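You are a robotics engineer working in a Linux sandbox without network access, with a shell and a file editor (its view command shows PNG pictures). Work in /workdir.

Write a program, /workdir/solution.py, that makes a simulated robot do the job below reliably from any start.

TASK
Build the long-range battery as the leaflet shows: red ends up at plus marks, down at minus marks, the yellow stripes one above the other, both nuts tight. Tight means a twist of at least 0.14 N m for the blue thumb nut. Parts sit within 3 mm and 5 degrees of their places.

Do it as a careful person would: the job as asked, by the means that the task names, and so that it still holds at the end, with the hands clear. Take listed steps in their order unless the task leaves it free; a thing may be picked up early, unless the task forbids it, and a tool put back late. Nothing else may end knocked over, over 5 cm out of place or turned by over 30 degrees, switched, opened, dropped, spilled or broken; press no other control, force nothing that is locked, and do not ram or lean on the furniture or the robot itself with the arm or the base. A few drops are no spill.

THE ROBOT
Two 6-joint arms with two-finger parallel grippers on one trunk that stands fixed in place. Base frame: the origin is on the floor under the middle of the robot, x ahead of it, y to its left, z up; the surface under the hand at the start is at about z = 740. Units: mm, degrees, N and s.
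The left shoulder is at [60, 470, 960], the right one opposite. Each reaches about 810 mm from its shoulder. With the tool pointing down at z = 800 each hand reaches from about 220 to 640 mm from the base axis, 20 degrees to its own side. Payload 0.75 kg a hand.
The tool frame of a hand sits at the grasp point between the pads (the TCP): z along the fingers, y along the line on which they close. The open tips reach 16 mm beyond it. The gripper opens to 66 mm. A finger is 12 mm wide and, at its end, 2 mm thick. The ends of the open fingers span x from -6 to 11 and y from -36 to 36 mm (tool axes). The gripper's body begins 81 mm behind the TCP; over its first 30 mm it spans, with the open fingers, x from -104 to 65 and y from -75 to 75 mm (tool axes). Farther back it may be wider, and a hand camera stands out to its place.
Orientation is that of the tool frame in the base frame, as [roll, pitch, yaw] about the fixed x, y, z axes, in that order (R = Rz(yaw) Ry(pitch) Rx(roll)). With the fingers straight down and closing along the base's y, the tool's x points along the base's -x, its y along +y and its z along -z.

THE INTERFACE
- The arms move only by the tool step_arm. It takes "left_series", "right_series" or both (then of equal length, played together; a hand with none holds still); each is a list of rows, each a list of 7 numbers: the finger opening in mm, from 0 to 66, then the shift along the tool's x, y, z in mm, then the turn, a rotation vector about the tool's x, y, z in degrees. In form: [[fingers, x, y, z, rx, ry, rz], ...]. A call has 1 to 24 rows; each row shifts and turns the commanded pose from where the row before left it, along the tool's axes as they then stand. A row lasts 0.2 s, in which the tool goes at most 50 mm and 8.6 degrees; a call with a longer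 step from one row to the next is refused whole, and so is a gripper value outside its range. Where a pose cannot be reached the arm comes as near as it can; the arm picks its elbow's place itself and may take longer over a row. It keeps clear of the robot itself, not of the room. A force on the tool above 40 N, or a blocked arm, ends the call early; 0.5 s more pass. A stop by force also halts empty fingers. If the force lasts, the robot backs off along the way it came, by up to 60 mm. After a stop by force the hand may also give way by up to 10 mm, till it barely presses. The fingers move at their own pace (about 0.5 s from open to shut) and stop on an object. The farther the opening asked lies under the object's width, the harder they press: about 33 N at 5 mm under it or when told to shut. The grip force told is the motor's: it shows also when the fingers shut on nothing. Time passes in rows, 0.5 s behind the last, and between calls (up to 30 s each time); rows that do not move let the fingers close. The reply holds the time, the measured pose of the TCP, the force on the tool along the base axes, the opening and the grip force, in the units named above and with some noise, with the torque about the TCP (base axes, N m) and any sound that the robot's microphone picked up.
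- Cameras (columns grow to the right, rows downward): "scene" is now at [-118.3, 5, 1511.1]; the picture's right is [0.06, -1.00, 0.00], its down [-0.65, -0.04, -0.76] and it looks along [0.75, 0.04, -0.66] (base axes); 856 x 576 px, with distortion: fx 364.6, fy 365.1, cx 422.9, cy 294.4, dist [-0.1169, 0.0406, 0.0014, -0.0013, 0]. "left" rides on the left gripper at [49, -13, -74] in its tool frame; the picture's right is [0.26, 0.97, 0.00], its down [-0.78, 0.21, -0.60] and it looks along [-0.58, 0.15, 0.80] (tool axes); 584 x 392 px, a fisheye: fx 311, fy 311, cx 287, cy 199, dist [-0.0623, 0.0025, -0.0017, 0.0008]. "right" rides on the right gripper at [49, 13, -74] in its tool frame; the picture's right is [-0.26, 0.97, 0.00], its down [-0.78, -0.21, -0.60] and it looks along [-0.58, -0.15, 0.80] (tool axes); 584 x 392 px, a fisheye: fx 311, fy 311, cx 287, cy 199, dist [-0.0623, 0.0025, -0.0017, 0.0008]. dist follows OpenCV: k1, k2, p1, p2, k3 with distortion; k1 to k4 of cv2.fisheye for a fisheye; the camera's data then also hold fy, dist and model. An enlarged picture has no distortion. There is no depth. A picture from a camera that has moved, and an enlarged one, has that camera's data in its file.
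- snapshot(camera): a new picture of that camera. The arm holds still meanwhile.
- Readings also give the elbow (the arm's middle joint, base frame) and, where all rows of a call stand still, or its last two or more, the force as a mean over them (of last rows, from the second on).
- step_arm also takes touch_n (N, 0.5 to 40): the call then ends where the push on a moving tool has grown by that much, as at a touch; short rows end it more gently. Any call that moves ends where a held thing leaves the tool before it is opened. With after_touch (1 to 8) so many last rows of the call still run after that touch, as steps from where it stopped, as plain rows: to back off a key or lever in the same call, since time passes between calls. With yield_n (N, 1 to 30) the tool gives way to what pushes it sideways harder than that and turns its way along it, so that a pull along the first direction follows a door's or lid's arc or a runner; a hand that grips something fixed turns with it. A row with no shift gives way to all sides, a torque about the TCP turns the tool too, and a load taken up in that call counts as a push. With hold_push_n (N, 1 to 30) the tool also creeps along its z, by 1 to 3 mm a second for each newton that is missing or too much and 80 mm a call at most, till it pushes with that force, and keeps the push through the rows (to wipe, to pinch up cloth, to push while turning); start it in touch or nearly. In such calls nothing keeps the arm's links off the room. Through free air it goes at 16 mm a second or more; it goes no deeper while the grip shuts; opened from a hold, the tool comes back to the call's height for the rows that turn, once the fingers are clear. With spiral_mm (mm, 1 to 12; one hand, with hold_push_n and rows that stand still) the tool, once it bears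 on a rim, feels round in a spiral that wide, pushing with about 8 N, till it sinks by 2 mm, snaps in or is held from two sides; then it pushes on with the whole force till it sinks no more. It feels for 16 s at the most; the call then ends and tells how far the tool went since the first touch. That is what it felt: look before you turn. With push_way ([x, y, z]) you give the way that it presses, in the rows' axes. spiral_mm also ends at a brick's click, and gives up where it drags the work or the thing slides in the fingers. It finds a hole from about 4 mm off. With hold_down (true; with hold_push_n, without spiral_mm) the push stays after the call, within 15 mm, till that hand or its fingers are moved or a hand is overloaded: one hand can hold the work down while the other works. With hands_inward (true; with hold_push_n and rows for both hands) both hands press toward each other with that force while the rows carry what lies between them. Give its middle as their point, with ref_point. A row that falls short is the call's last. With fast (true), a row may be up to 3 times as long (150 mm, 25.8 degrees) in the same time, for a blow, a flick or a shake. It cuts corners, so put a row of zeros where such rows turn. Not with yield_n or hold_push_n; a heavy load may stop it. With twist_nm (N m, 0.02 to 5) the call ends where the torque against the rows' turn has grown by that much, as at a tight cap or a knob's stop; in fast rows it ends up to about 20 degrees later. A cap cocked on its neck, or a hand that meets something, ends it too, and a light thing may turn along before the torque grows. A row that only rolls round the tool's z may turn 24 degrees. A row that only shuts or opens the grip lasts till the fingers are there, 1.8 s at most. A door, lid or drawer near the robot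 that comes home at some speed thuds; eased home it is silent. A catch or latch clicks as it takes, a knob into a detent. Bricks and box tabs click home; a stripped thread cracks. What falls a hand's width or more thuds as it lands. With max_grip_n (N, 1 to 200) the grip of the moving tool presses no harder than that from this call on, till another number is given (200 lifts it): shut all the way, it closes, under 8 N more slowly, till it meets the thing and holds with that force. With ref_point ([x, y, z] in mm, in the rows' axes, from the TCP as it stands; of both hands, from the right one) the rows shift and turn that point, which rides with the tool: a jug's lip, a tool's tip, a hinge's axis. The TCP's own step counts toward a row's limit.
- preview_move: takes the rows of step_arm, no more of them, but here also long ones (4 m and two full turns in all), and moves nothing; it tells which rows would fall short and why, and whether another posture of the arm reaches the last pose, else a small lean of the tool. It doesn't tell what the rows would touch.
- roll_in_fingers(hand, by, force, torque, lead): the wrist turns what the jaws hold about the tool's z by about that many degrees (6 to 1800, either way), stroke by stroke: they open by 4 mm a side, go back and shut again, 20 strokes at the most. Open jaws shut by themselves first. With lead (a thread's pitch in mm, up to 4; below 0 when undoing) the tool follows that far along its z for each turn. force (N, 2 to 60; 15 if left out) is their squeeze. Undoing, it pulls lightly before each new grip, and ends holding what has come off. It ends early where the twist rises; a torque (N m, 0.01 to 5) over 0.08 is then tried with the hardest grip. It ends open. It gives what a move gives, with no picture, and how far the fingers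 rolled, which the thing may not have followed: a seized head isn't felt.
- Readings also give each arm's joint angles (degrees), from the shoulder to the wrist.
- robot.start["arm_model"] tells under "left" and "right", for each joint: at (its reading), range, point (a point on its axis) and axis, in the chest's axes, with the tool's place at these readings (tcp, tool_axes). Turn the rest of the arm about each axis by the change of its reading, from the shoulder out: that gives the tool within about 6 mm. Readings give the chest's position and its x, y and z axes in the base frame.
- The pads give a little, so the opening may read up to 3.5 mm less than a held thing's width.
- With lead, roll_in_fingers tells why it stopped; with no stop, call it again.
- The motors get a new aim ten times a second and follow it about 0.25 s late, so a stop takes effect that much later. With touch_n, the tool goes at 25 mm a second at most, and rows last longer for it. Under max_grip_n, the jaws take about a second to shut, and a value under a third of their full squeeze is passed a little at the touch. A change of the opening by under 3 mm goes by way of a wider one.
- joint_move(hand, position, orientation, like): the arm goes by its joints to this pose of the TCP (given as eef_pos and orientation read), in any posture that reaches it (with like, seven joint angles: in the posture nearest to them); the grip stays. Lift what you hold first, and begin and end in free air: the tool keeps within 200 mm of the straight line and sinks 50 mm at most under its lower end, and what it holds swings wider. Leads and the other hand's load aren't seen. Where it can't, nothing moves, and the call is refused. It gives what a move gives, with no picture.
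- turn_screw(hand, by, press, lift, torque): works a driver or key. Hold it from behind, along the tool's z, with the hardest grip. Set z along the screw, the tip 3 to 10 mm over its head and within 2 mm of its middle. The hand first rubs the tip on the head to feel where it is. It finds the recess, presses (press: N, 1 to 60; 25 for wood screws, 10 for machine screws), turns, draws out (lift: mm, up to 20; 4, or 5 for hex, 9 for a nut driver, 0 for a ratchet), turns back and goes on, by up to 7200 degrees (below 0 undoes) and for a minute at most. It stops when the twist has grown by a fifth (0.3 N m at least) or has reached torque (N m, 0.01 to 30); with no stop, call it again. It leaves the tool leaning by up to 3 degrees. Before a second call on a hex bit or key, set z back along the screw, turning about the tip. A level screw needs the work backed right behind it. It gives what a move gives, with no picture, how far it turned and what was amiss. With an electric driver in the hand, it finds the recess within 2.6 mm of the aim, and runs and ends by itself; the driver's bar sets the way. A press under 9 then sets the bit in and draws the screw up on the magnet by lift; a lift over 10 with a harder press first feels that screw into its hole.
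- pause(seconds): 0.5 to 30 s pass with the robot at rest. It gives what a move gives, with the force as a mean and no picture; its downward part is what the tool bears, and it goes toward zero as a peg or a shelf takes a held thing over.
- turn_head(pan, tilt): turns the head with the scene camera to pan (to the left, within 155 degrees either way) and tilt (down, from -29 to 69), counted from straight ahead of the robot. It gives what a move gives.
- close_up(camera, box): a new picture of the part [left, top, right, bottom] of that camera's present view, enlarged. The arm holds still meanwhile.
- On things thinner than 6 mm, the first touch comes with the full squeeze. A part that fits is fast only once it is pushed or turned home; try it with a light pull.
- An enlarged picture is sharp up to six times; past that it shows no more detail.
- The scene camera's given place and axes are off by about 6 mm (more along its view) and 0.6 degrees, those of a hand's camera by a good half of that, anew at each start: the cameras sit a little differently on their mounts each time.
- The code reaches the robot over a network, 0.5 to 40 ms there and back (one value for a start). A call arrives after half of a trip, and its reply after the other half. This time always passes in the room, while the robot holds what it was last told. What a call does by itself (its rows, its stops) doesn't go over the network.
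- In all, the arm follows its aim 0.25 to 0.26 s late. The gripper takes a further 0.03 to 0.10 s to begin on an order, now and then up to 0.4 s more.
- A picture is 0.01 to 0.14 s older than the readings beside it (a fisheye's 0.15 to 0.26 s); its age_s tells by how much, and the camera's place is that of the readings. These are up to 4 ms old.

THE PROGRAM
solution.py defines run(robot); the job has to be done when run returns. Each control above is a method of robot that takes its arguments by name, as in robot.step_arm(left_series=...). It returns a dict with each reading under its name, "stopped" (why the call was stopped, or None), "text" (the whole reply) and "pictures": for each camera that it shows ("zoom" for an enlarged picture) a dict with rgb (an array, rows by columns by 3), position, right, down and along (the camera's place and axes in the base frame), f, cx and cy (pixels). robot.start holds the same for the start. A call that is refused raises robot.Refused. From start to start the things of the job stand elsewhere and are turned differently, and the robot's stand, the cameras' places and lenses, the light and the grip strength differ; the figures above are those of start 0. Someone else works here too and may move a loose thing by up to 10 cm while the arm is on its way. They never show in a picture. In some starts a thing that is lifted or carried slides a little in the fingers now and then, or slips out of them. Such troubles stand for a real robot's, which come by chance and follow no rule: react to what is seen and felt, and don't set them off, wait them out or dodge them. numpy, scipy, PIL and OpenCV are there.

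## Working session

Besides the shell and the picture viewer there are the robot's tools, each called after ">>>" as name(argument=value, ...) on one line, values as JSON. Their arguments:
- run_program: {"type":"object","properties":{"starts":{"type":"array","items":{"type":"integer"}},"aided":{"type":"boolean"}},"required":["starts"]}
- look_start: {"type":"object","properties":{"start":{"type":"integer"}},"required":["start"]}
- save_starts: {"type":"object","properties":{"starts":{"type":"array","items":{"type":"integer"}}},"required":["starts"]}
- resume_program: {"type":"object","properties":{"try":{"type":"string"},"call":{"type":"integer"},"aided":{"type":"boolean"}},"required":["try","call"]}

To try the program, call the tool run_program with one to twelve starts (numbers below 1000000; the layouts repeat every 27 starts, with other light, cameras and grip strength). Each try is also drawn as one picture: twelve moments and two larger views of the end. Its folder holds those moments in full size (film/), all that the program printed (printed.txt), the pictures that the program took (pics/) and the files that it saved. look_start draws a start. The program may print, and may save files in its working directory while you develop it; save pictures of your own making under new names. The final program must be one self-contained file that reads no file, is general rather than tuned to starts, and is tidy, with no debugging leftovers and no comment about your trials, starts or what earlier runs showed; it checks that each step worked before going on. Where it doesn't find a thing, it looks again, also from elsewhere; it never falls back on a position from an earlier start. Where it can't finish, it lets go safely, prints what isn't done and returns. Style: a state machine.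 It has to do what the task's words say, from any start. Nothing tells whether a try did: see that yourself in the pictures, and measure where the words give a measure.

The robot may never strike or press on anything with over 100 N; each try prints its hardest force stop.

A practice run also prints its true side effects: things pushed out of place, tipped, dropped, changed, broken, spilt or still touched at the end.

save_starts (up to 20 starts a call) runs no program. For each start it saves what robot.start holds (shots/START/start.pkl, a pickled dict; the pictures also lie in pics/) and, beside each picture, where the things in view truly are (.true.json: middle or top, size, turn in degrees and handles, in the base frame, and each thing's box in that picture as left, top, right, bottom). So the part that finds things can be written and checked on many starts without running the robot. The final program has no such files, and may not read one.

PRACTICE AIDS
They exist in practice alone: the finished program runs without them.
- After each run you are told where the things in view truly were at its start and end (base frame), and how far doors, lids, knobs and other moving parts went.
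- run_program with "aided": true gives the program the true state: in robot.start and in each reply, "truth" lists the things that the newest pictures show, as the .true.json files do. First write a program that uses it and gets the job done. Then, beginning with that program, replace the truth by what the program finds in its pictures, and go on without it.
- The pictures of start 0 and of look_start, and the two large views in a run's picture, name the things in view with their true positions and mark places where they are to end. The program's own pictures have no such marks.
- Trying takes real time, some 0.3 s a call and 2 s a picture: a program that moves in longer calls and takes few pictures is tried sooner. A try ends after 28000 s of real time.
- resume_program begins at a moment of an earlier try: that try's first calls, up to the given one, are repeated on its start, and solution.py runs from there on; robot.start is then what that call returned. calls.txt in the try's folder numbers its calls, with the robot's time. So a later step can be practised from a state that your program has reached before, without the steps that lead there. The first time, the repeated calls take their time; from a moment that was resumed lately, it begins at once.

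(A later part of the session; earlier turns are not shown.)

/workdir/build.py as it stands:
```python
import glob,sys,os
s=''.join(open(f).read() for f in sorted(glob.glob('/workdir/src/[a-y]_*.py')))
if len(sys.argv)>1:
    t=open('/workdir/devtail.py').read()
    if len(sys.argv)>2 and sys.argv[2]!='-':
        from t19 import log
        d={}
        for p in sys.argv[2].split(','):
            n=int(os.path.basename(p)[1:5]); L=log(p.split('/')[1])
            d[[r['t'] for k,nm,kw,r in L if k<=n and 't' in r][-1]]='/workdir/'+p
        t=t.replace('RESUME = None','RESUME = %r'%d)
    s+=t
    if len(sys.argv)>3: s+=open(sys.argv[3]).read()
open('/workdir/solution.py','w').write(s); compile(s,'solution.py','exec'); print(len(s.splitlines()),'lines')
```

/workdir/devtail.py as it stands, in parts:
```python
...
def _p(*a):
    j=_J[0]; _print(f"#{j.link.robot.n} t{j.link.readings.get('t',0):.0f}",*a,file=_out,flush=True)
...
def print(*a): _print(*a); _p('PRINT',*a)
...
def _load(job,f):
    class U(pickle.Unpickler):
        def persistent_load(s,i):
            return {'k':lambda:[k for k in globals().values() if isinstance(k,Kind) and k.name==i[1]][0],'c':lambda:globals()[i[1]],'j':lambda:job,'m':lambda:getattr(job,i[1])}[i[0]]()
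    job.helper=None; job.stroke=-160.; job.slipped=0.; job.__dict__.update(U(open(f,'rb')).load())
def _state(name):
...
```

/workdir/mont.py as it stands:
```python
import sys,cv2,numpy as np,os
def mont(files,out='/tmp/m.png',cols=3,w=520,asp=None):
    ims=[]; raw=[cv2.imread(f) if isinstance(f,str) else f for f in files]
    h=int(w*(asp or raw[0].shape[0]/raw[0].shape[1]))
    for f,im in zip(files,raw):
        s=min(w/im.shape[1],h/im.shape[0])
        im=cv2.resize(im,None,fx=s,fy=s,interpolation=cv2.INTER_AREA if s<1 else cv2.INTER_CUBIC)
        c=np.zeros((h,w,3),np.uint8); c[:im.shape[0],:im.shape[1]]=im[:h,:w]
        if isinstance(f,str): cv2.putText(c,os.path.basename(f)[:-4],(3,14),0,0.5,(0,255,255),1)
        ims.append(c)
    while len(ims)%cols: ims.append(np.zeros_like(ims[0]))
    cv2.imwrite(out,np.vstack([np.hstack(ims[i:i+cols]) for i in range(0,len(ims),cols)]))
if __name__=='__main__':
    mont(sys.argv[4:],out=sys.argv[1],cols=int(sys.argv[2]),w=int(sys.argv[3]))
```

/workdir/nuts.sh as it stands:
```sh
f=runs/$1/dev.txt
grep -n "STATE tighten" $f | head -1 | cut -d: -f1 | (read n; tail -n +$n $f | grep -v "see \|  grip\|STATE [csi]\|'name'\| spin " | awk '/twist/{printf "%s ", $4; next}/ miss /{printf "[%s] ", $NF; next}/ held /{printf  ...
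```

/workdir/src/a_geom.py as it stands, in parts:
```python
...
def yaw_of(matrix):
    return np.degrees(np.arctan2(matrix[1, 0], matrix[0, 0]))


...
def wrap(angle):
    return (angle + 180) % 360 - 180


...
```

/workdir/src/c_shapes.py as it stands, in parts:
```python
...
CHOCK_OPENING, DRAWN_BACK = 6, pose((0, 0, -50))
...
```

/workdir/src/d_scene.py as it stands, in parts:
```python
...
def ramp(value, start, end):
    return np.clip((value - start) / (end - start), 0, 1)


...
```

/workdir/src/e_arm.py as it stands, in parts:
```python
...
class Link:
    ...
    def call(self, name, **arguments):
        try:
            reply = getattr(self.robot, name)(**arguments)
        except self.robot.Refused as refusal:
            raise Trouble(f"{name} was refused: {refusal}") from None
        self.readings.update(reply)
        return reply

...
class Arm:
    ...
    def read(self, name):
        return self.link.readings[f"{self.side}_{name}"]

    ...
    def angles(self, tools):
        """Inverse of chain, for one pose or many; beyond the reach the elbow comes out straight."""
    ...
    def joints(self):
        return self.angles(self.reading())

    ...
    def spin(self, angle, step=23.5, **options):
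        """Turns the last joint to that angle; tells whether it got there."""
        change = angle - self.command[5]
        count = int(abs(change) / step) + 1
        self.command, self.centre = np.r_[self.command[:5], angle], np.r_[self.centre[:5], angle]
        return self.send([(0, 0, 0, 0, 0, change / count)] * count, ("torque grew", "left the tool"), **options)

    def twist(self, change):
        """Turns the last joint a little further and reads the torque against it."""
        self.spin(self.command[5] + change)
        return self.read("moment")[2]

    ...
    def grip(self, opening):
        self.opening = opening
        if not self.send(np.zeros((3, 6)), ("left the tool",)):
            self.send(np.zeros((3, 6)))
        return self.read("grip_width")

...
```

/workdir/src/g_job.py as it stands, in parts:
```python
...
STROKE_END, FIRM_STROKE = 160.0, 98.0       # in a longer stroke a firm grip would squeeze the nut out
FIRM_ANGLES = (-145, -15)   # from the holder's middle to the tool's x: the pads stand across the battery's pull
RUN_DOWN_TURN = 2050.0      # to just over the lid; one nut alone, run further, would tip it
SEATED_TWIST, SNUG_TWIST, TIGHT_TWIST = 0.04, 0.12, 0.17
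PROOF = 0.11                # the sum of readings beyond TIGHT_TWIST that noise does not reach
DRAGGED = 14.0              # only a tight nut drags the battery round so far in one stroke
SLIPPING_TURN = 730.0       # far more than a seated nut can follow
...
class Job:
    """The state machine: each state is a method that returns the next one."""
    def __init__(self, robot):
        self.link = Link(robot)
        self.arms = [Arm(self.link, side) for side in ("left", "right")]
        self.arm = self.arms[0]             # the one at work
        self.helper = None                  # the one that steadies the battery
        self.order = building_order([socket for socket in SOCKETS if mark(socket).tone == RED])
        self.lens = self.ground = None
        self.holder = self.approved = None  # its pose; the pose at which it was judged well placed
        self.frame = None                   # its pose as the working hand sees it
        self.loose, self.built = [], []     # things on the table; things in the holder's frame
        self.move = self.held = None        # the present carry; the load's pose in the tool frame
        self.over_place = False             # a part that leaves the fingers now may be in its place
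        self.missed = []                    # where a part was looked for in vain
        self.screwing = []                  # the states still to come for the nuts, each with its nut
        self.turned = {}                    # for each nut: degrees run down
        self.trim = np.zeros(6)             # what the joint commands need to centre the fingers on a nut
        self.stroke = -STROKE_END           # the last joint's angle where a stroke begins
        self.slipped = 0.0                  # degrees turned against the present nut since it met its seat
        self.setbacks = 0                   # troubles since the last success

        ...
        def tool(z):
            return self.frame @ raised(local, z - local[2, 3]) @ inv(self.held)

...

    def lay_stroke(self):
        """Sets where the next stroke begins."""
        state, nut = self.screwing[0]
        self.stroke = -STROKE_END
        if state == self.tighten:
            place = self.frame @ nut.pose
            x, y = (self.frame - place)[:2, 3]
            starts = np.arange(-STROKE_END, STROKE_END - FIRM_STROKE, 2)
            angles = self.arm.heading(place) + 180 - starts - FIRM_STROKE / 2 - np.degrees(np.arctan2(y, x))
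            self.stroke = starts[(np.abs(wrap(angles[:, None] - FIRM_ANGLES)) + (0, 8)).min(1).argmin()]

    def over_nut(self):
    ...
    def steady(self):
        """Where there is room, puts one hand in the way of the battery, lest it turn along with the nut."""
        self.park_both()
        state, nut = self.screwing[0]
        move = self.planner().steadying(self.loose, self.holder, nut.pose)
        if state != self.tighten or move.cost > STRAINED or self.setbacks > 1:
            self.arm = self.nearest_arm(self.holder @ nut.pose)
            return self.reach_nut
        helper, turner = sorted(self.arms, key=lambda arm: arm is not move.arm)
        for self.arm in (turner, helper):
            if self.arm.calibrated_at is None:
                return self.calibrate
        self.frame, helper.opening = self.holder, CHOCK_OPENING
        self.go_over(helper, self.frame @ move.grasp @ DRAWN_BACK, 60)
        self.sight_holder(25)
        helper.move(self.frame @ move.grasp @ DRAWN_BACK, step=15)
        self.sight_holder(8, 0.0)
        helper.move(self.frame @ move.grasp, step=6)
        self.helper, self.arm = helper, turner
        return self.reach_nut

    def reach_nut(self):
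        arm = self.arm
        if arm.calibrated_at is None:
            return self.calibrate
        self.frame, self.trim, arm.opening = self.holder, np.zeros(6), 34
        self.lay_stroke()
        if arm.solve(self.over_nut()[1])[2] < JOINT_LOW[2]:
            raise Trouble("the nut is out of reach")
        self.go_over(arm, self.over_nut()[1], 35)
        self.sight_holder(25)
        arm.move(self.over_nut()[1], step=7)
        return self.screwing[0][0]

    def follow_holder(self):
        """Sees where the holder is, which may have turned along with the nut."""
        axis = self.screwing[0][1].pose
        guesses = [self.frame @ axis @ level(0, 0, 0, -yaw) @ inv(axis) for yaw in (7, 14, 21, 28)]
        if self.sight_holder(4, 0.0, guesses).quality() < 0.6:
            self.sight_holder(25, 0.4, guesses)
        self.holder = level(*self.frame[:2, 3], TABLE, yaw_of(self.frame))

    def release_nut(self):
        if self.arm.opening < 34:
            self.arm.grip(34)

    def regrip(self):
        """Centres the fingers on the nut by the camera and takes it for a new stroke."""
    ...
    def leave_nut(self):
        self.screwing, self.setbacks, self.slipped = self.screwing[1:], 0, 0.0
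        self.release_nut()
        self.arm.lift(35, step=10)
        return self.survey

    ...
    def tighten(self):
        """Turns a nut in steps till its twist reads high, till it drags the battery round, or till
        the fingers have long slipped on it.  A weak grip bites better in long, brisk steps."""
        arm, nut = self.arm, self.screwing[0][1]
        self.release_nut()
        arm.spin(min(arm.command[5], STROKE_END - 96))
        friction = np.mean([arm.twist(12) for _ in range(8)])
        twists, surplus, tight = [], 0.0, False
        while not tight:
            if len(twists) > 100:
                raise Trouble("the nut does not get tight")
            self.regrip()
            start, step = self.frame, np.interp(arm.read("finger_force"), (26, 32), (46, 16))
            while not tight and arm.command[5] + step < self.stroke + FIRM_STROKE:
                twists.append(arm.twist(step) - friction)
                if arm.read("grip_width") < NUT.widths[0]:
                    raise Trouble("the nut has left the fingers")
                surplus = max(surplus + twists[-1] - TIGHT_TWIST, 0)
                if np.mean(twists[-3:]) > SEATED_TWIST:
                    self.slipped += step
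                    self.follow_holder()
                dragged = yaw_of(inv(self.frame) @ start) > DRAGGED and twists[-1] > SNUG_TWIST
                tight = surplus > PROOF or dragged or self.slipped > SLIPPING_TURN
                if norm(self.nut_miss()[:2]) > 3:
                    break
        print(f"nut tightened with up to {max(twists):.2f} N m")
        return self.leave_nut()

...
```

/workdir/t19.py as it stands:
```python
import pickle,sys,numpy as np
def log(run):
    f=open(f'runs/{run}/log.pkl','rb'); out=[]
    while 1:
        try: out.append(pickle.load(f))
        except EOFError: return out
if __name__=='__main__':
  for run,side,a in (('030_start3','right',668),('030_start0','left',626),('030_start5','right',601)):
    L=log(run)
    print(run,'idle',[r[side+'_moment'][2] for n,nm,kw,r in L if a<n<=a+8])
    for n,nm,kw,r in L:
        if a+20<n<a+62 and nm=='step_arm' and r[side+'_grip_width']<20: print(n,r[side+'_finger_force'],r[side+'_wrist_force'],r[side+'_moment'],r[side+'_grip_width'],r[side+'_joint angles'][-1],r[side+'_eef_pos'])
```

```bash
cd /workdir; bash nuts.sh 044_start8 1600 | head -2; echo; bash nuts.sh 045_start8 1600; for r in 044_start11 044_start14 044_start16 044_start5; do echo; echo $r; bash nuts.sh $r 1200 | grep -v "STATE\|holder"; done; python3 - <<'E'
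from t19 import log
for run in ('044_start8','044_start11','044_start13','044_start14','044_start16','044_start5'):
    L=log(run); print(run,[r['right_finger_force'] for k,nm,kw,r in L if 'right_finger_force' in r and 15<r['right_grip_width']<20][-3:])
E
```

```text
#686 t1007 STATE tighten right
0.05 0.08 0.09 0.06 0.09 0.08 0.07 0.07 [87.6] [87.6] [87.5] [87.6] 0.11 0.11 [83.1] [83.0] [83.0] [83.0] 0.17 (81.5) 0.21 (79.4) [79.3] 0.15 (79.5) 0.2 (79.4) [79.4] 0.13 (79.2) 0.18 (79.3) [79.4] 0.12 (79.4) 0.09 (79.4) [79.3] [79.4] 0.15 (79.8) 0.12 (79.8) [79.7] 0.15 (79.8) 0.15 (79.8) [80.0] 0.15 (80.0) 0.18 (80.0) [80.3] 0.12 (80.3) 0.15 (80.4) [80.9] [80.9] [80.8] [80.8] 0.17 (79.3) 

#422 t1003 STATE tighten right
0.09 0.08 0.08 0.07 0.09 0.09 0.09 0.09 [87.2] [87.2] 0.08 0.1 [85.9] [86.0] 0.19 0.14 (82.5) [82.8] [82.8] 0.1 (82.2) 0.13 [82.3] [82.3] 0.17 (81.7) 0.17 (81.6) [81.7] 0.15 (81.8) 0.16 (81.7) [81.8] [81.7] 0.19 (82.1) 0.15 (82.1) [82.2] 0.2 (82.6) 0.3 (82.9) [82.9] [82.9] [82.9] 0.23 (82.8) 0.26 (82.9) [83.2] [83.2] 0.25 (83.8) 0.25 (84.0) [83.8] [83.7] [83.7] 0.22 (82.6) 0.23 (82.7) [82.9] [82.9] 0.2 (83.0) 
#609 t1191 PRINT nut tightened with up to 0.21 N m
#611 t1195 STATE reach_nut right
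#617 t1203 STATE tighten right
0.06 0.05 0.13 0.07 0.07 0.09 0.09 0.12 [83.0] [83.1] 0.13 (81.8) 0.18 (79.7) [80.0] [80.0] [80.0] 0.23 (78.4) 0.19 (77.6) [77.8] 0.16 (71.9) 0.19 (68.8) [69.0] 0.16 (60.9) 0.19 (60.7) [60.7] 0.16 (57.0) 0.22 (57.0) [57.0] 0.15 (47.1) 0.18 (44.5) [44.2] [44.3] [44.3] 0.15 (40.1) 0.18 (39.6) [39.6] 0.18 (36.0) 0.13 (35.2) [35.2] 0.16 (31.2) 
#755 t1339 PRINT nut tightened with up to 0.15 N m
#762 t1348   holder [288.5 -42.6] 31 [('rack', 462, 181), ('rack', 413, -51)]
#769 t1362 PRINT the battery is built

044_start11
0.02 0.03 0.05 0.02 0.03 0.05 0.04 0.03 [160.3] [160.3] [160.4] [160.3] 0.09 (160.3) 0.16 (160.1) [160.0] 0.07 (159.9) 0.21 (159.6) [159.5] [159.4] 0.14 (159.3) 0.13 (158.3) [158.0] 0.15 (158.0) 0.12 (157.3) [157.1] 0.13 (156.7) 0.15 (154.2) [153.9] 0.14 (153.3) 0.15 (152.6) [152.4] 0.18 (149.3) 0.24 (148.6) [148.3] 0.13 (148.0) 0.16 (146.8) 
#661 t926 PRINT nut tightened with up to 0.21 N m
0.07 0.07 0.04 0.06 0.1 0.04 0.08 0.05 [146.8] [146.7] [146.7] 0.14 (146.1) 0.2 (144.6) [144.5] 0.16 (144.1) 0.1 (142.4) [142.3] 0.15 (142.2) 0.12 (140.6) [140.6] [140.6] 0.18 (140.3) 0.2 (137.8) [137.7] 0.21 (135.8) 0.23 (133.8) [133.8] 0.17 (128.3) 0.18 (126.3) [126.2] 0.17 (120.8) 0.22 (119.4) [119.4] 0.22 (115.0) 0.2 (113.0) 
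#789 t1063 PRINT nut tightened with up to 0.17 N m
#803 t1086 PRINT the battery is built

044_start14
0.07 0.12 0.1 0.06 0.11 0.07 0.08 0.11 [129.9] 0.1 0.13 0.12 0.11 0.14 0.15 (126.6) [126.5] [126.5] 0.11 (126.6) 0.16 (126.3) 0.17 (126.0) 0.14 (125.6) 0.21 (125.1) 0.29 (124.6) [124.4] 0.29 (124.4) 0.21 (124.3) 0.2 (123.7) 0.28 (122.3) 0.25 (119.5) 0.19 (119.4) [119.3] 0.21 (119.1) 0.26 (118.9) 0.27 (118.3) [118.4] [118.4] [118.5] 0.16 (118.3) 0.26 (116.6) 0.14 (116.6) 0.19 (116.2) 0.28 (116.2) 0.17 (116.2) [116.3] [116.3] [116.2] [116.1] 0.27 (116.0) 0.26 (114.3) 0.14 (114.3) 0.24 (113.2) 0.25 (112.9) 0.12 (111.3) [111.1] [111.1] 0.22 (111.0) 0.3 (110.3) 0.16 (108.0) 0.22 (106.2) 0.25 (106.1) 0.17 (105.9) [106.0] [106.0] 0.22 (106.1) 0.3 (105.7) 0.19 (104.3) 0.19 (103.2) 0.27 (102.2) 0.22 (102.2) [102.1] 0.2 (101.9) 0.23 (101.6) 0.28 (97.3) 0.22 (97.5) 0.15 (97.4) 0.23 (97.5) 
#858 t1092 PRINT nut tightened with up to 0.21 N m
0.08 0.04 0.06 0.07 0.07 0.08 0.07 0.07 [97.4] [97.4] 0.23 (96.2) 0.23 (94.9) 0.18 (93.4) 0.22 (90.6) 0.2 (81.7) 
#901 t1137 PRINT nut tightened with up to 0.16 N m
#915 t1162 PRINT the battery is built

044_start16
0.05 0.06 0.08 0.06 0.08 0.03 0.07 0.1 [78.8] [78.8] 0.1 0.12 (80.3) 0.12 (80.8) 0.07 0.09 0.13 [81.2] [81.2] [81.3] 0.17 (81.8) 0.15 (82.5) 0.14 (82.8) 0.16 (83.5) 0.22 (83.5) 0.26 (83.4) [83.4] 0.25 (83.4) 0.29 (82.9) 0.29 (73.2) 
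#596 t869 PRINT nut tightened with up to 0.22 N m
0.08 0.05 0.1 0.11 0.12 0.07 0.08 0.03 [73.2] 0.16 (72.7) 0.2 (72.1) 0.19 (63.3) 0.17 (62.1) 0.2 (60.3) 0.17 (56.0) [56.1] [56.0] 0.24 (56.1) 0.23 (48.9) 0.26 (36.3) 
#656 t926 PRINT nut tightened with up to 0.18 N m
#670 t949 PRINT the battery is built

044_start5
0.03 0.03 0.04 0.0 0.1 0.08 0.04 0.05 [-94.6] [-94.7] [-94.6] [-94.6] 0.04 0.02 0.09 0.08 0.15 (-99.8) [-99.7] 0.07 (-100.1) 0.11 (-100.7) 0.08 (-100.9) 0.11 (-101.8) 0.23 (-102.6) [-102.7] 0.21 (-104.5) 0.25 (-105.1) 0.21 (-120.2) 
#631 t912 PRINT nut tightened with up to 0.20 N m
0.04 0.07 0.08 0.0 0.07 0.03 0.05 0.08 [-119.8] 0.17 (-120.1) 0.17 (-120.2) 0.17 (-120.3) 0.23 (-120.3) 0.2 (-120.4) 0.24 (-130.4) [-130.4] 0.2 (-143.2) 0.21 (-143.3) 0.25 (-143.3) 0.25 (-150.4) 
#689 t969 PRINT nut tightened with up to 0.20 N m
#703 t994 PRINT the battery is built
044_start8 [26.5, 25.9, 25.9]
044_start11 [23.8, 23.9, 23.9]
044_start13 [32.7, 33.3, 32.9]
044_start14 [32.6, 33.3, 33.3]
044_start16 [32.9, 32.3, 32.9]
044_start5 [32.4, 32.1, 32.0]
```

```bash
cd /workdir; cat runs/049_start8/dev.txt | cut -c1-200; ls runs/049_start8/*.jpg; python3 mont.py /tmp/m.png 2 600 runs/049_start8/o*.jpg; ls runs/044_start13/s09*.pkl runs/044_start11/s07*.pkl
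```

```text
#3 t1017 STATE survey right
#8 t1025   holder [293.5 -23. ] 88 [('rack', 462, 181)]
#8 t1025 STATE choose right
#8 t1025 STATE steady right
#13 t1044  see sight_holder q0.35 n552 s25 [293.9 -22.3 740.1] d [0.3 0.7 0.1] [ 0.2 -0.2  0.1]
#13 t1044 PRINT steady: the holder is not where it was
#13 t1044 STOP
runs/049_start8/o013_sight_holder.jpg
runs/044_start11/s0791_survey.pkl
runs/044_start11/s0796_choose.pkl
runs/044_start11/s0796_inspect.pkl
runs/044_start13/s0902_tighten.pkl
runs/044_start13/s0927_survey.pkl
runs/044_start13/s0932_choose.pkl
runs/044_start13/s0932_inspect.pkl
```

View /tmp/m.png

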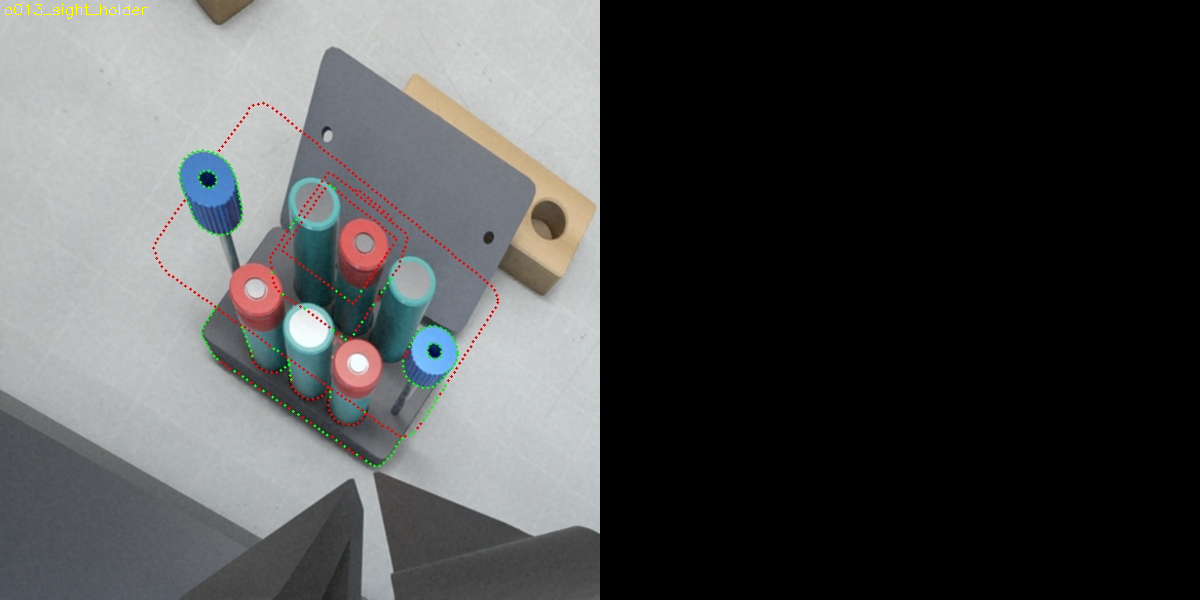

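```bash
cd /workdir; cat > x9.py <<'E'
def _truth(job,tag):
    a=job.arm; mz=a.read('moment')[2]; F=a.read('wrist_force')
    r=job.link.call('close_up',camera=job.arm.side,box=[230,200,390,240])
    th=r['truth']; th=th['things'] if isinstance(th,dict) and 'things' in th else th
    if isinstance(th,dict): th=[t for v in th.values() for t in (v['things'] if isinstance(v,dict) else v)]
    try:
        h=[t for t in th if t['name'] in('cell holder','contact lid')][0]
        ns=sorted([t for t in th if t['name']=='blue thumb nut'],key=lambda t:norm(np.array(t['centre'][:2])-a.tool[:2,3]))
        rel=round(wrap(ns[0]['yaw']-h['yaw']),1)
        _p(tag,f"j6 {a.joints[5]:.1f} err {a.command[5]-a.joints[5]:.2f} Mz",mz,'g',a.read('grip_width'),a.read('finger_force'),h['name'][:4],h['centre'][:2],h['yaw'],'rel',rel,ns[0]['centre'][2],'helper',job.helper and job.helper.tool[:3,3])
        return rel
    except Exception as e: _p(tag,'no truth',e)
_tighten0=Job.tighten; _first=[True]
_survey0=Job.survey
def survey(s):
    if _first[0]:
        _first[0]=False; s.screwing=[(s.tighten,n) for n in s.turned]
    return _survey0(s)
Job.survey=survey
def tighten(s):
    arm=s.arm
    s.release_nut(); arm.spin(min(arm.command[5], STROKE_END - 96))
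    _p('FRICTION',np.mean([arm.twist(8) for _ in range(8)]))
    _truth(s,'BEGIN')
    for cycle in range(2):
        s.regrip(); s.release_nut(); arm.spin(s.stroke+FIRM_STROKE); arm.grip(0)
        for k in range(4): arm.twist(-24); _truth(s,'UNDO')
        for stroke in range(2):
            s.regrip()
            while arm.command[5]+9<s.stroke+FIRM_STROKE:
                arm.twist(9); _truth(s,'T')
    return s.leave_nut()
Job.tighten=tighten
def _stop(s): _p('STOP'); return None
Job.recover=_stop
E
python3 build.py dev runs/044_start13/s0927_survey.pkl x9.py; sed -n 927p runs/044_start13/calls.txt; grep -a "#927 " runs/044_start13/dev.txt
```

```text
1991 lines
927 1209.1 s step_arm
#927 t1209 STATE survey right
```

>>> resume_program(try="044_start13", call=927, aided=true)

```text
start 13: the program ran to its end; ended at 1465 s after 292 calls; force stops 0; side effects: none; picture: runs/050_start13/film.png
truly, at the start (base frame, mm): cell holder middle [447.0, -15.0, 784.0], turned 101.0 degrees; teal cell middle [645.0, 81.0, 775.0], turned 59.0 degrees; teal cell middle [581.0, -200.0, 780.0], turned -70.0 degrees; teal cell middle [399.0, 246.0, 775.0], turned -161.0 degrees; teal cell middle [552.0, -122.0, 780.0], turned -70.0 degrees; teal cell middle [622.0, 157.0, 775.0], turned -5.0 degrees; teal cell middle [461.0, 152.0, 780.0], turned -100.0 degrees; contact lid middle [638.0, 370.0, 751.0], turned -64.0 degrees; blue thumb nut middle [458.0, -226.0, 747.0], turned 120.0 degrees; blue thumb nut middle [363.0, -283.0, 747.0], turned -102.0 degrees; cell rack middle [468.0, 193.0, 750.0], turned -100.0 degrees; cell rack middle [566.0, -161.0, 750.0], turned -70.0 degrees
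truly, at the end (base frame, mm): cell holder middle [291.0, -36.0, 784.0], turned 177.0 degrees; teal cell middle [265.0, -57.0, 779.0], turned 55.0 degrees; teal cell middle [292.0, -14.0, 779.0], turned 173.0 degrees; teal cell middle [315.0, -59.0, 779.0], turned 7.0 degrees; teal cell middle [267.0, -13.0, 779.0], turned -62.0 degrees; contact lid middle [291.0, -36.0, 825.0], turned 177.0 degrees; blue thumb nut middle [242.0, -43.0, 827.0], turned 6.0 degrees; blue thumb nut middle [340.0, -47.0, 827.0], turned -46.0 degrees; cell rack middle [468.0, 194.0, 750.0], turned -101.0 degrees; cell rack middle [564.0, -162.0, 750.0], turned -69.0 degrees
tighten: the holder is not where it was
```

```bash
cd /workdir; grep -av "  twist\|  grip\| spin " runs/050_start13/dev.txt | cut -c1-170 | sed 's/helper/h/; s/ see sight_holder/see/' | grep -v "see q.* s4 \| miss " | head -150
```

```text
#1 t1210 STATE survey right
#6 t1217   holder [329.3 -20.2] 144 [('rack', 479, 192), ('rack', 575, -171)]
#6 t1217 STATE choose right
#6 t1217 STATE steady right
#10 t1224 see q0.81 n616 s25 [329.1 -20.6 739.4] d [-0.3 -0.4 -0.6] [ 0.2 -0.3  0.1]
#13 t1228 see q0.86 n702 s8 [329.1 -20.4 739.7] d [0.  0.2 0.3] [-0.2 -0.1  0.1]
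#14 t1231 STATE reach_nut left
#19 t1239 see q0.84 n589 s25 [329.7 -21.1 739.8] d [ 0.3 -0.9 -0.2] [0.4 0.1 0. ]
#29 t1248 FRICTION 0.053750000000000006
#30 t1248 BEGIN j6 -59.8 err 0.42 Mz 0.05 g 33.9 0.0 cell [322.0, -16.0] 144.0 rel -140.0 827.0 h [343.6 -95.8 762.3]
#40 t1258 UNDO j6 -47.2 err -0.83 Mz -0.13 g 17.5 32.9 cell [323.0, -14.0] 143.0 rel -128.0 827.0 h [343.6 -95.3 762.1]
#42 t1259 UNDO j6 -71.0 err -0.96 Mz -0.15 g 17.5 33.7 cell [323.0, -14.0] 143.0 rel -104.0 827.0 h [343.6 -95.3 762. ]
#44 t1260 UNDO j6 -95.4 err -0.64 Mz -0.19 g 17.5 32.9 cell [323.0, -14.0] 143.0 rel -80.0 827.0 h [343.6 -95.2 762. ]
#46 t1261 UNDO j6 -119.1 err -0.86 Mz -0.16 g 17.5 33.3 cell [323.0, -14.0] 144.0 rel -58.0 827.0 h [343.5 -95.2 762. ]
#59 t1272 T j6 -113.7 err 0.65 Mz 0.14 g 17.1 32.8 cell [323.0, -14.0] 143.0 rel -65.0 827.0 h [343.3 -94.8 761.7]
#61 t1273 T j6 -104.7 err 0.73 Mz 0.16 g 17.1 32.7 cell [323.0, -13.0] 143.0 rel -73.0 827.0 h [343.3 -94.8 761.6]
#63 t1274 T j6 -95.5 err 0.47 Mz 0.14 g 17.1 32.8 cell [323.0, -13.0] 142.0 rel -81.0 827.0 h [343.3 -94.8 761.6]
#65 t1275 T j6 -86.6 err 0.56 Mz 0.15 g 17.1 33.3 cell [323.0, -12.0] 142.0 rel -90.0 827.0 h [343.3 -94.8 761.6]
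#67 t1276 T j6 -77.4 err 0.43 Mz 0.18 g 17.1 32.7 cell [324.0, -12.0] 141.0 rel -98.0 827.0 h [343.3 -94.8 761.6]
#69 t1277 T j6 -68.5 err 0.53 Mz 0.12 g 17.5 33.3 cell [324.0, -12.0] 141.0 rel -106.0 827.0 h [343.2 -94.8 761.5]
#71 t1278 T j6 -59.9 err 0.93 Mz 0.17 g 17.5 33.4 cell [324.0, -11.0] 140.0 rel -112.0 827.0 h [343.2 -94.8 761.5]
#73 t1278 T j6 -51.0 err 0.99 Mz 0.21 g 17.5 33.0 cell [324.0, -11.0] 140.0 rel -120.0 827.0 h [343.2 -94.8 761.5]
#75 t1279 T j6 -41.4 err 0.41 Mz 0.18 g 17.5 33.0 cell [324.0, -11.0] 140.0 rel -129.0 827.0 h [343.2 -94.8 761.5]
#77 t1280 T j6 -32.5 err 0.51 Mz 0.2 g 17.5 33.6 cell [324.0, -11.0] 139.0 rel -136.0 827.0 h [343.2 -94.7 761.5]
#100 t1301 T j6 -113.8 err 0.77 Mz 0.24 g 17.5 33.2 cell [324.0, -10.0] 138.0 rel -142.0 827.0 h [342.8 -94.6 761. ]
#102 t1302 T j6 -105.1 err 1.12 Mz 0.3 g 17.5 33.3 cell [325.0, -10.0] 137.0 rel -149.0 827.0 h [342.8 -94.6 761. ]
#104 t1303 T j6 -95.8 err 0.82 Mz 0.25 g 17.5 33.4 cell [326.0, -10.0] 135.0 rel -155.0 827.0 h [342.8 -94.6 761. ]
#106 t1303 T j6 -86.8 err 0.75 Mz 0.29 g 17.5 33.0 cell [326.0, -9.0] 134.0 rel -162.0 827.0 h [342.8 -94.6 761. ]
#108 t1304 T j6 -78.0 err 1.04 Mz 0.24 g 17.5 33.7 cell [327.0, -9.0] 133.0 rel -164.0 827.0 h [342.7 -94.6 761. ]
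#110 t1305 T j6 -68.9 err 0.94 Mz 0.11 g 17.5 33.3 cell [327.0, -9.0] 133.0 rel -165.0 827.0 h [342.7 -94.7 761. ]
#112 t1306 T j6 -59.8 err 0.84 Mz 0.26 g 17.5 32.9 cell [327.0, -9.0] 133.0 rel -165.0 827.0 h [342.8 -94.6 761. ]
#114 t1306 T j6 -50.9 err 0.87 Mz 0.22 g 17.1 33.2 cell [327.0, -9.0] 133.0 rel -165.0 827.0 h [342.8 -94.5 761. ]
#116 t1307 T j6 -41.6 err 0.63 Mz 0.24 g 17.5 33.3 cell [327.0, -9.0] 133.0 rel -166.0 827.0 h [342.8 -94.5 761. ]
#118 t1308 T j6 -32.9 err 0.87 Mz 0.28 g 17.5 33.4 cell [327.0, -9.0] 133.0 rel -169.0 827.0 h [342.8 -94.5 761. ]
#125 t1314 see q0.83 n554 s25 [334.  -14.6 739.5] d [4.1 2.9 0.2] [ 0.  -0.1 -6. ]
#151 t1340 UNDO j6 -41.2 err -0.81 Mz -0.21 g 17.5 32.8 cell [327.0, -8.0] 133.0 rel -147.0 827.0 h [342.7 -94.4 760.8]
#153 t1341 UNDO j6 -65.3 err -0.69 Mz -0.19 g 17.5 33.5 cell [327.0, -8.0] 133.0 rel -123.0 827.0 h [342.6 -94.4 760.7]
#155 t1342 UNDO j6 -89.4 err -0.55 Mz -0.13 g 17.5 32.9 cell [327.0, -8.0] 133.0 rel -99.0 827.0 h [342.6 -94.4 760.7]
#157 t1343 UNDO j6 -113.5 err -0.46 Mz -0.18 g 17.5 33.3 cell [327.0, -8.0] 133.0 rel -75.0 827.0 h [342.6 -94.4 760.7]
#180 t1363 T j6 -101.8 err 0.78 Mz 0.16 g 17.5 32.9 cell [327.0, -8.0] 133.0 rel -82.0 827.0 h [342.5 -94.3 760.6]
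#182 t1364 T j6 -92.6 err 0.56 Mz 0.15 g 17.5 33.2 cell [327.0, -8.0] 133.0 rel -90.0 827.0 h [342.5 -94.3 760.6]
#184 t1364 T j6 -83.8 err 0.76 Mz 0.17 g 17.5 33.1 cell [327.0, -8.0] 133.0 rel -98.0 827.0 h [342.5 -94.3 760.6]
#186 t1365 T j6 -74.6 err 0.59 Mz 0.14 g 17.5 33.4 cell [326.0, -7.0] 133.0 rel -107.0 827.0 h [342.5 -94.3 760.6]
#188 t1366 T j6 -66.0 err 1.04 Mz 0.22 g 17.5 33.3 cell [326.0, -7.0] 132.0 rel -113.0 827.0 h [342.5 -94.3 760.6]
#190 t1367 T j6 -56.8 err 0.83 Mz 0.2 g 17.5 32.8 cell [326.0, -7.0] 132.0 rel -122.0 827.0 h [342.5 -94.3 760.6]
#192 t1368 T j6 -47.5 err 0.48 Mz 0.2 g 17.5 32.4 cell [326.0, -7.0] 132.0 rel -130.0 827.0 h [342.5 -94.3 760.6]
#194 t1368 T j6 -38.7 err 0.73 Mz 0.21 g 17.1 33.7 cell [326.0, -6.0] 132.0 rel -136.0 827.0 h [342.4 -94.3 760.5]
#196 t1369 T j6 -29.9 err 0.94 Mz 0.27 g 17.1 32.9 cell [326.0, -6.0] 131.0 rel -141.0 827.0 h [342.4 -94.3 760.5]
#198 t1370 T j6 -21.0 err 0.98 Mz 0.22 g 17.5 33.2 cell [326.0, -6.0] 131.0 rel -142.0 827.0 h [342.4 -94.3 760.5]
#211 t1382 T j6 -101.6 err 0.62 Mz 0.23 g 17.5 32.8 cell [325.0, -5.0] 131.0 rel -148.0 827.0 h [342.4 -94.3 760.5]
#213 t1383 T j6 -92.7 err 0.75 Mz 0.17 g 17.5 32.4 cell [325.0, -4.0] 130.0 rel -153.0 827.0 h [342.3 -94.3 760.5]
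#215 t1384 T j6 -84.1 err 1.14 Mz 0.25 g 17.5 32.6 cell [325.0, -4.0] 130.0 rel -161.0 827.0 h [342.3 -94.3 760.5]
#217 t1384 T j6 -75.1 err 1.05 Mz 0.31 g 17.5 33.2 cell [325.0, -3.0] 129.0 rel -167.0 827.0 h [342.3 -94.3 760.5]
#219 t1385 T j6 -65.8 err 0.81 Mz 0.21 g 17.8 32.6 cell [325.0, -3.0] 129.0 rel -169.0 827.0 h [342.1 -94.3 760.4]
#221 t1386 T j6 -56.6 err 0.60 Mz 0.17 g 17.5 32.9 cell [325.0, -2.0] 128.0 rel -168.0 827.0 h [342.1 -94.4 760.4]
#223 t1387 T j6 -47.4 err 0.39 Mz 0.19 g 17.1 32.9 cell [325.0, -2.0] 128.0 rel -168.0 827.0 h [342.  -94.4 760.4]
#225 t1388 T j6 -39.0 err 1.02 Mz 0.23 g 17.1 32.9 cell [325.0, -1.0] 128.0 rel -169.0 827.0 h [342.  -94.4 760.4]
#227 t1388 T j6 -29.9 err 0.93 Mz 0.3 g 17.5 32.9 cell [325.0, -1.0] 128.0 rel -170.0 827.0 h [342.  -94.4 760.3]
#229 t1389 T j6 -20.9 err 0.85 Mz 0.29 g 17.5 33.4 cell [325.0, -1.0] 127.0 rel -172.0 827.0 h [341.9 -94.4 760.3]
#231 t1392 STATE survey left
#240 t1406   holder [331.9  -5. ] 127 [('rack', 575, -170), ('rack', 479, 192)]
#240 t1406 STATE choose left
#240 t1406 STATE steady left
#244 t1414 see q0.83 n602 s25 [331.7  -6.3 739.4] d [-0.2 -1.3 -0.6] [0.3 0.2 0.2]
#247 t1417 see q0.86 n674 s8 [331.7  -6.6 739.4] d [-0.  -0.3 -0. ] [-0.  -0.   0.1]
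#248 t1420 STATE reach_nut right
#253 t1432 see q0.88 n404 s25 [332.2  -5.1 739.5] d [ 0.3 -0.1 -0.5] [-0.2  0.1 -0.1]
#263 t1442 FRICTION 0.0675
#264 t1442 BEGIN j6 -78.8 err 0.20 Mz 0.09 g 33.9 0.0 cell [325.0, -1.0] 127.0 rel 135.0 827.0 h [347.4  68.5 761.2]
#279 t1456 UNDO j6 -69.0 err -0.99 Mz -0.13 g 17.1 33.2 cell [323.0, -1.0] 126.0 rel 136.0 827.0 h [347.1  68.  761.1]
#281 t1457 UNDO j6 -93.0 err -1.02 Mz -0.18 g 16.4 33.0 cell [314.0, -5.0] 136.0 rel 136.0 827.0 h [347.1  68.  761.1]
#283 t1458 UNDO j6 -117.2 err -0.83 Mz -0.3 g 16.4 32.8 cell [298.0, -20.0] 160.0 rel 136.0 827.0 h [346.8  68.  760.9]
#285 t1459 UNDO j6 -140.9 err -1.07 Mz -0.22 g 16.1 33.0 cell [291.0, -36.0] 178.0 rel 136.0 827.0 h [346.8  68.  760.9]
#292 t1465 see q0.22 n387 s25 [321.2  -8.7 742.6] d [-10.9  -3.7   3. ] [-0.  -0.4  5.8]
#292 t1465 PRINT tighten: the holder is not where it was
#292 t1465 STOP
```

View /workdir/runs/050_start13/film.png

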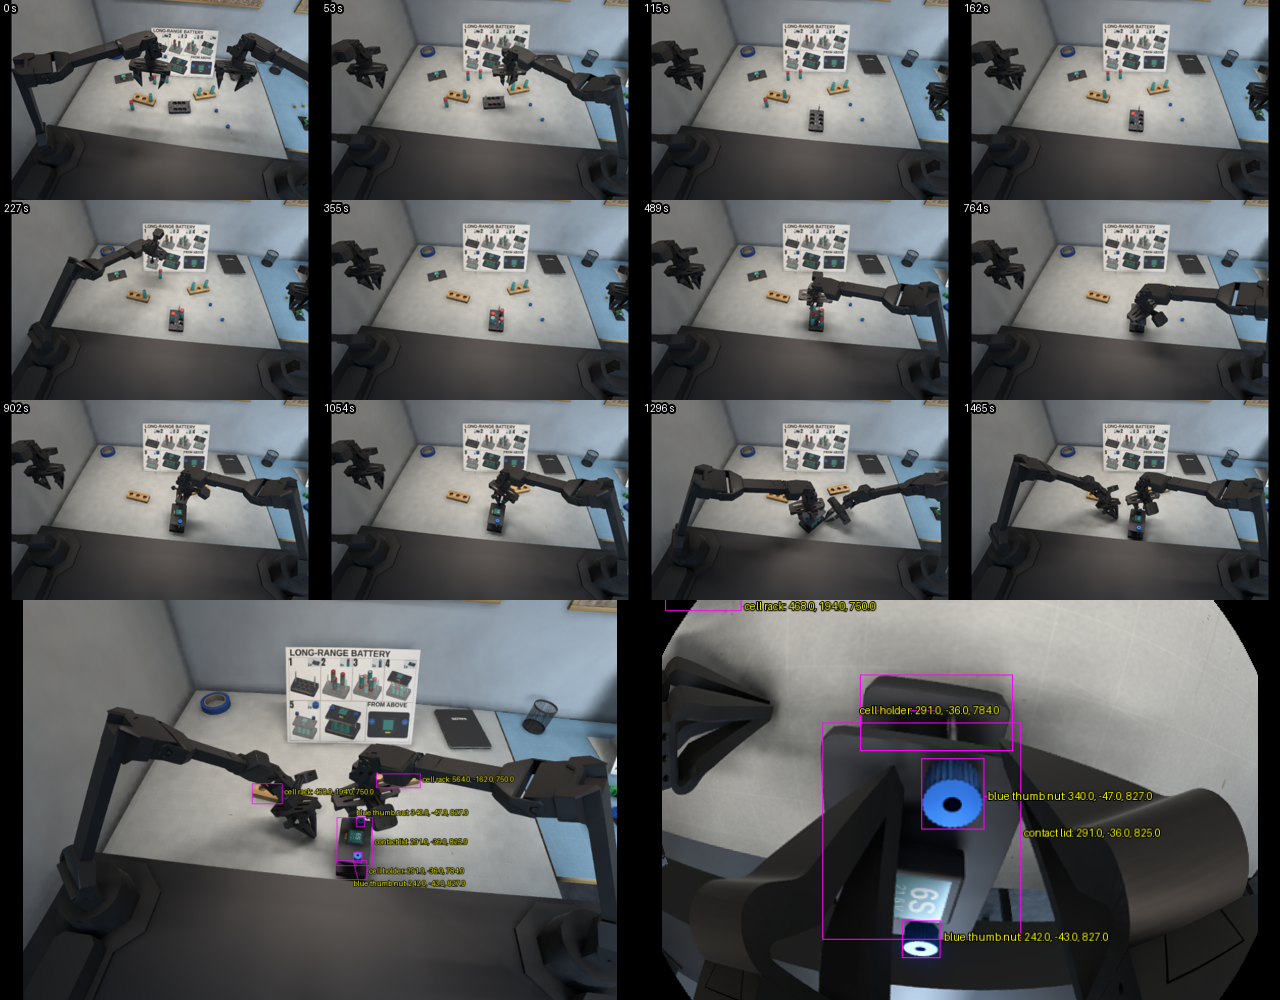

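```bash
cd /workdir; python3 - <<'E'
p='src/g_job.py'; s=open(p).read()
def rep(a,b,n=1):
    global s
    assert s.count(a)==n,(a,s.count(a)); s=s.replace(a,b)
rep('''        for self.arm in (turner, helper):
            if self.arm.calibrated_at is None:
                return self.calibrate
        self.frame, helper.opening = self.holder, CHOCK_OPENING
''','''        self.arm = turner if turner.calibrated_at is None else helper
        if self.arm.calibrated_at is None:
            return self.calibrate
        self.frame, helper.opening = self.holder, CHOCK_OPENING
''')
rep('''        self.frame, self.trim, arm.opening = self.holder, np.zeros(6), 34
''','''        self.frame = self.stood = self.holder
        self.trim, arm.opening = np.zeros(6), 34
''')
rep('''        self.frame = None                   # its pose as the working hand sees it
''','''        self.frame = None                   # its pose as the working hand sees it
        self.stood = None                   # its pose when the hand came to the present nut
''')
rep('''    def lay_stroke(self):
        """Sets where the next stroke begins."""
''','''    def turned_along(self, since):
        """How far the battery has turned the way of tightening."""
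        return yaw_of(inv(self.frame) @ since)

    def lay_stroke(self):
        """Sets where the next stroke begins.  A firm grip lies off the wrist's axis, so that its stroke
        shifts the battery: at the first of FIRM_ANGLES along with the nut's turn, at the second back."""
''')
rep('''            self.stroke = starts[(np.abs(wrap(angles[:, None] - FIRM_ANGLES)) + (0, 8)).min(1).argmin()]
''','''            dislike = (90, 0) if self.turned_along(self.stood) > 10 else (0, 30)
            self.stroke = starts[(np.abs(wrap(angles[:, None] - FIRM_ANGLES)) + dislike).min(1).argmin()]
''')
rep('''                if np.mean(twists[-3:]) > SEATED_TWIST:
                    self.slipped += step
                    self.follow_holder()
                dragged = yaw_of(inv(self.frame) @ start) > DRAGGED and twists[-1] > SNUG_TWIST
                tight = surplus > PROOF or dragged or self.slipped > SLIPPING_TURN
''','''                if (lately := np.mean(twists[-3:])) > SEATED_TWIST:
                    self.slipped += step * ramp(lately, SEATED_TWIST, ASKED_TWIST)
                    self.follow_holder()
                dragged = self.turned_along(start) > DRAGGED and twists[-1] > SNUG_TWIST
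                dragged = dragged or self.turned_along(self.stood) > 3 * DRAGGED
                tight = surplus > PROOF or dragged or self.slipped > SLIPPING_TURN
''')
rep('SEATED_TWIST, SNUG_TWIST, TIGHT_TWIST = 0.04, 0.12, 0.17','SEATED_TWIST, SNUG_TWIST, ASKED_TWIST, TIGHT_TWIST = 0.04, 0.12, 0.14, 0.17')
open(p,'w').write(s)
p='devtail.py'; s=open(p).read()
s=s.replace("job.helper=None;","job.helper=job.stood=None;")
open(p,'w').write(s)
E
cat > x10.py <<'E'
_follow0=Job.follow_holder
def _follow(job):
    _follow0(job); a=job.arm
    try:
        th=job.link.readings['truth']; th=th['things'] if isinstance(th,dict) and 'things' in th else th
        if isinstance(th,dict): th=[t for v in th.values() for t in (v['things'] if isinstance(v,dict) else v)]
        h=[t for t in th if t['name'] in('cell holder','contact lid')][0]
        ns=sorted([t for t in th if t['name']=='blue thumb nut'],key=lambda t:norm(np.array(t['centre'][:2])-a.tool[:2,3]))
        _p('TRUTH',round(wrap(ns[0]['yaw']-h['yaw'])),h['yaw'],h['centre'][:2],'slipped',round(job.slipped),'helper',job.helper and job.helper.tool[:3,3])
    except Exception as e: pass
Job.follow_holder=_follow
E
python3 build.py dev - x10.py; sed -n '/def tighten/,/return self.leave_nut/p' src/g_job.py
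```

```text
1976 lines
    def tighten(self):
        """Turns a nut in steps till its twist reads high, till it drags the battery round, or till
        the fingers have long slipped on it.  A weak grip bites better in long, brisk steps."""
        arm, nut = self.arm, self.screwing[0][1]
        self.release_nut()
        arm.spin(min(arm.command[5], STROKE_END - 96))
        friction = np.mean([arm.twist(12) for _ in range(8)])
        twists, surplus, tight = [], 0.0, False
        while not tight:
            if len(twists) > 100:
                raise Trouble("the nut does not get tight")
            self.regrip()
            start, step = self.frame, np.interp(arm.read("finger_force"), (26, 32), (46, 16))
            while not tight and arm.command[5] + step < self.stroke + FIRM_STROKE:
                twists.append(arm.twist(step) - friction)
                if arm.read("grip_width") < NUT.widths[0]:
                    raise Trouble("the nut has left the fingers")
                surplus = max(surplus + twists[-1] - TIGHT_TWIST, 0)
                if (lately := np.mean(twists[-3:])) > SEATED_TWIST:
                    self.slipped += step * ramp(lately, SEATED_TWIST, ASKED_TWIST)
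                    self.follow_holder()
                dragged = self.turned_along(start) > DRAGGED and twists[-1] > SNUG_TWIST
                dragged = dragged or self.turned_along(self.stood) > 3 * DRAGGED
                tight = surplus > PROOF or dragged or self.slipped > SLIPPING_TURN
                if norm(self.nut_miss()[:2]) > 3:
                    break
        print(f"nut tightened with up to {max(twists):.2f} N m")
        return self.leave_nut()
```

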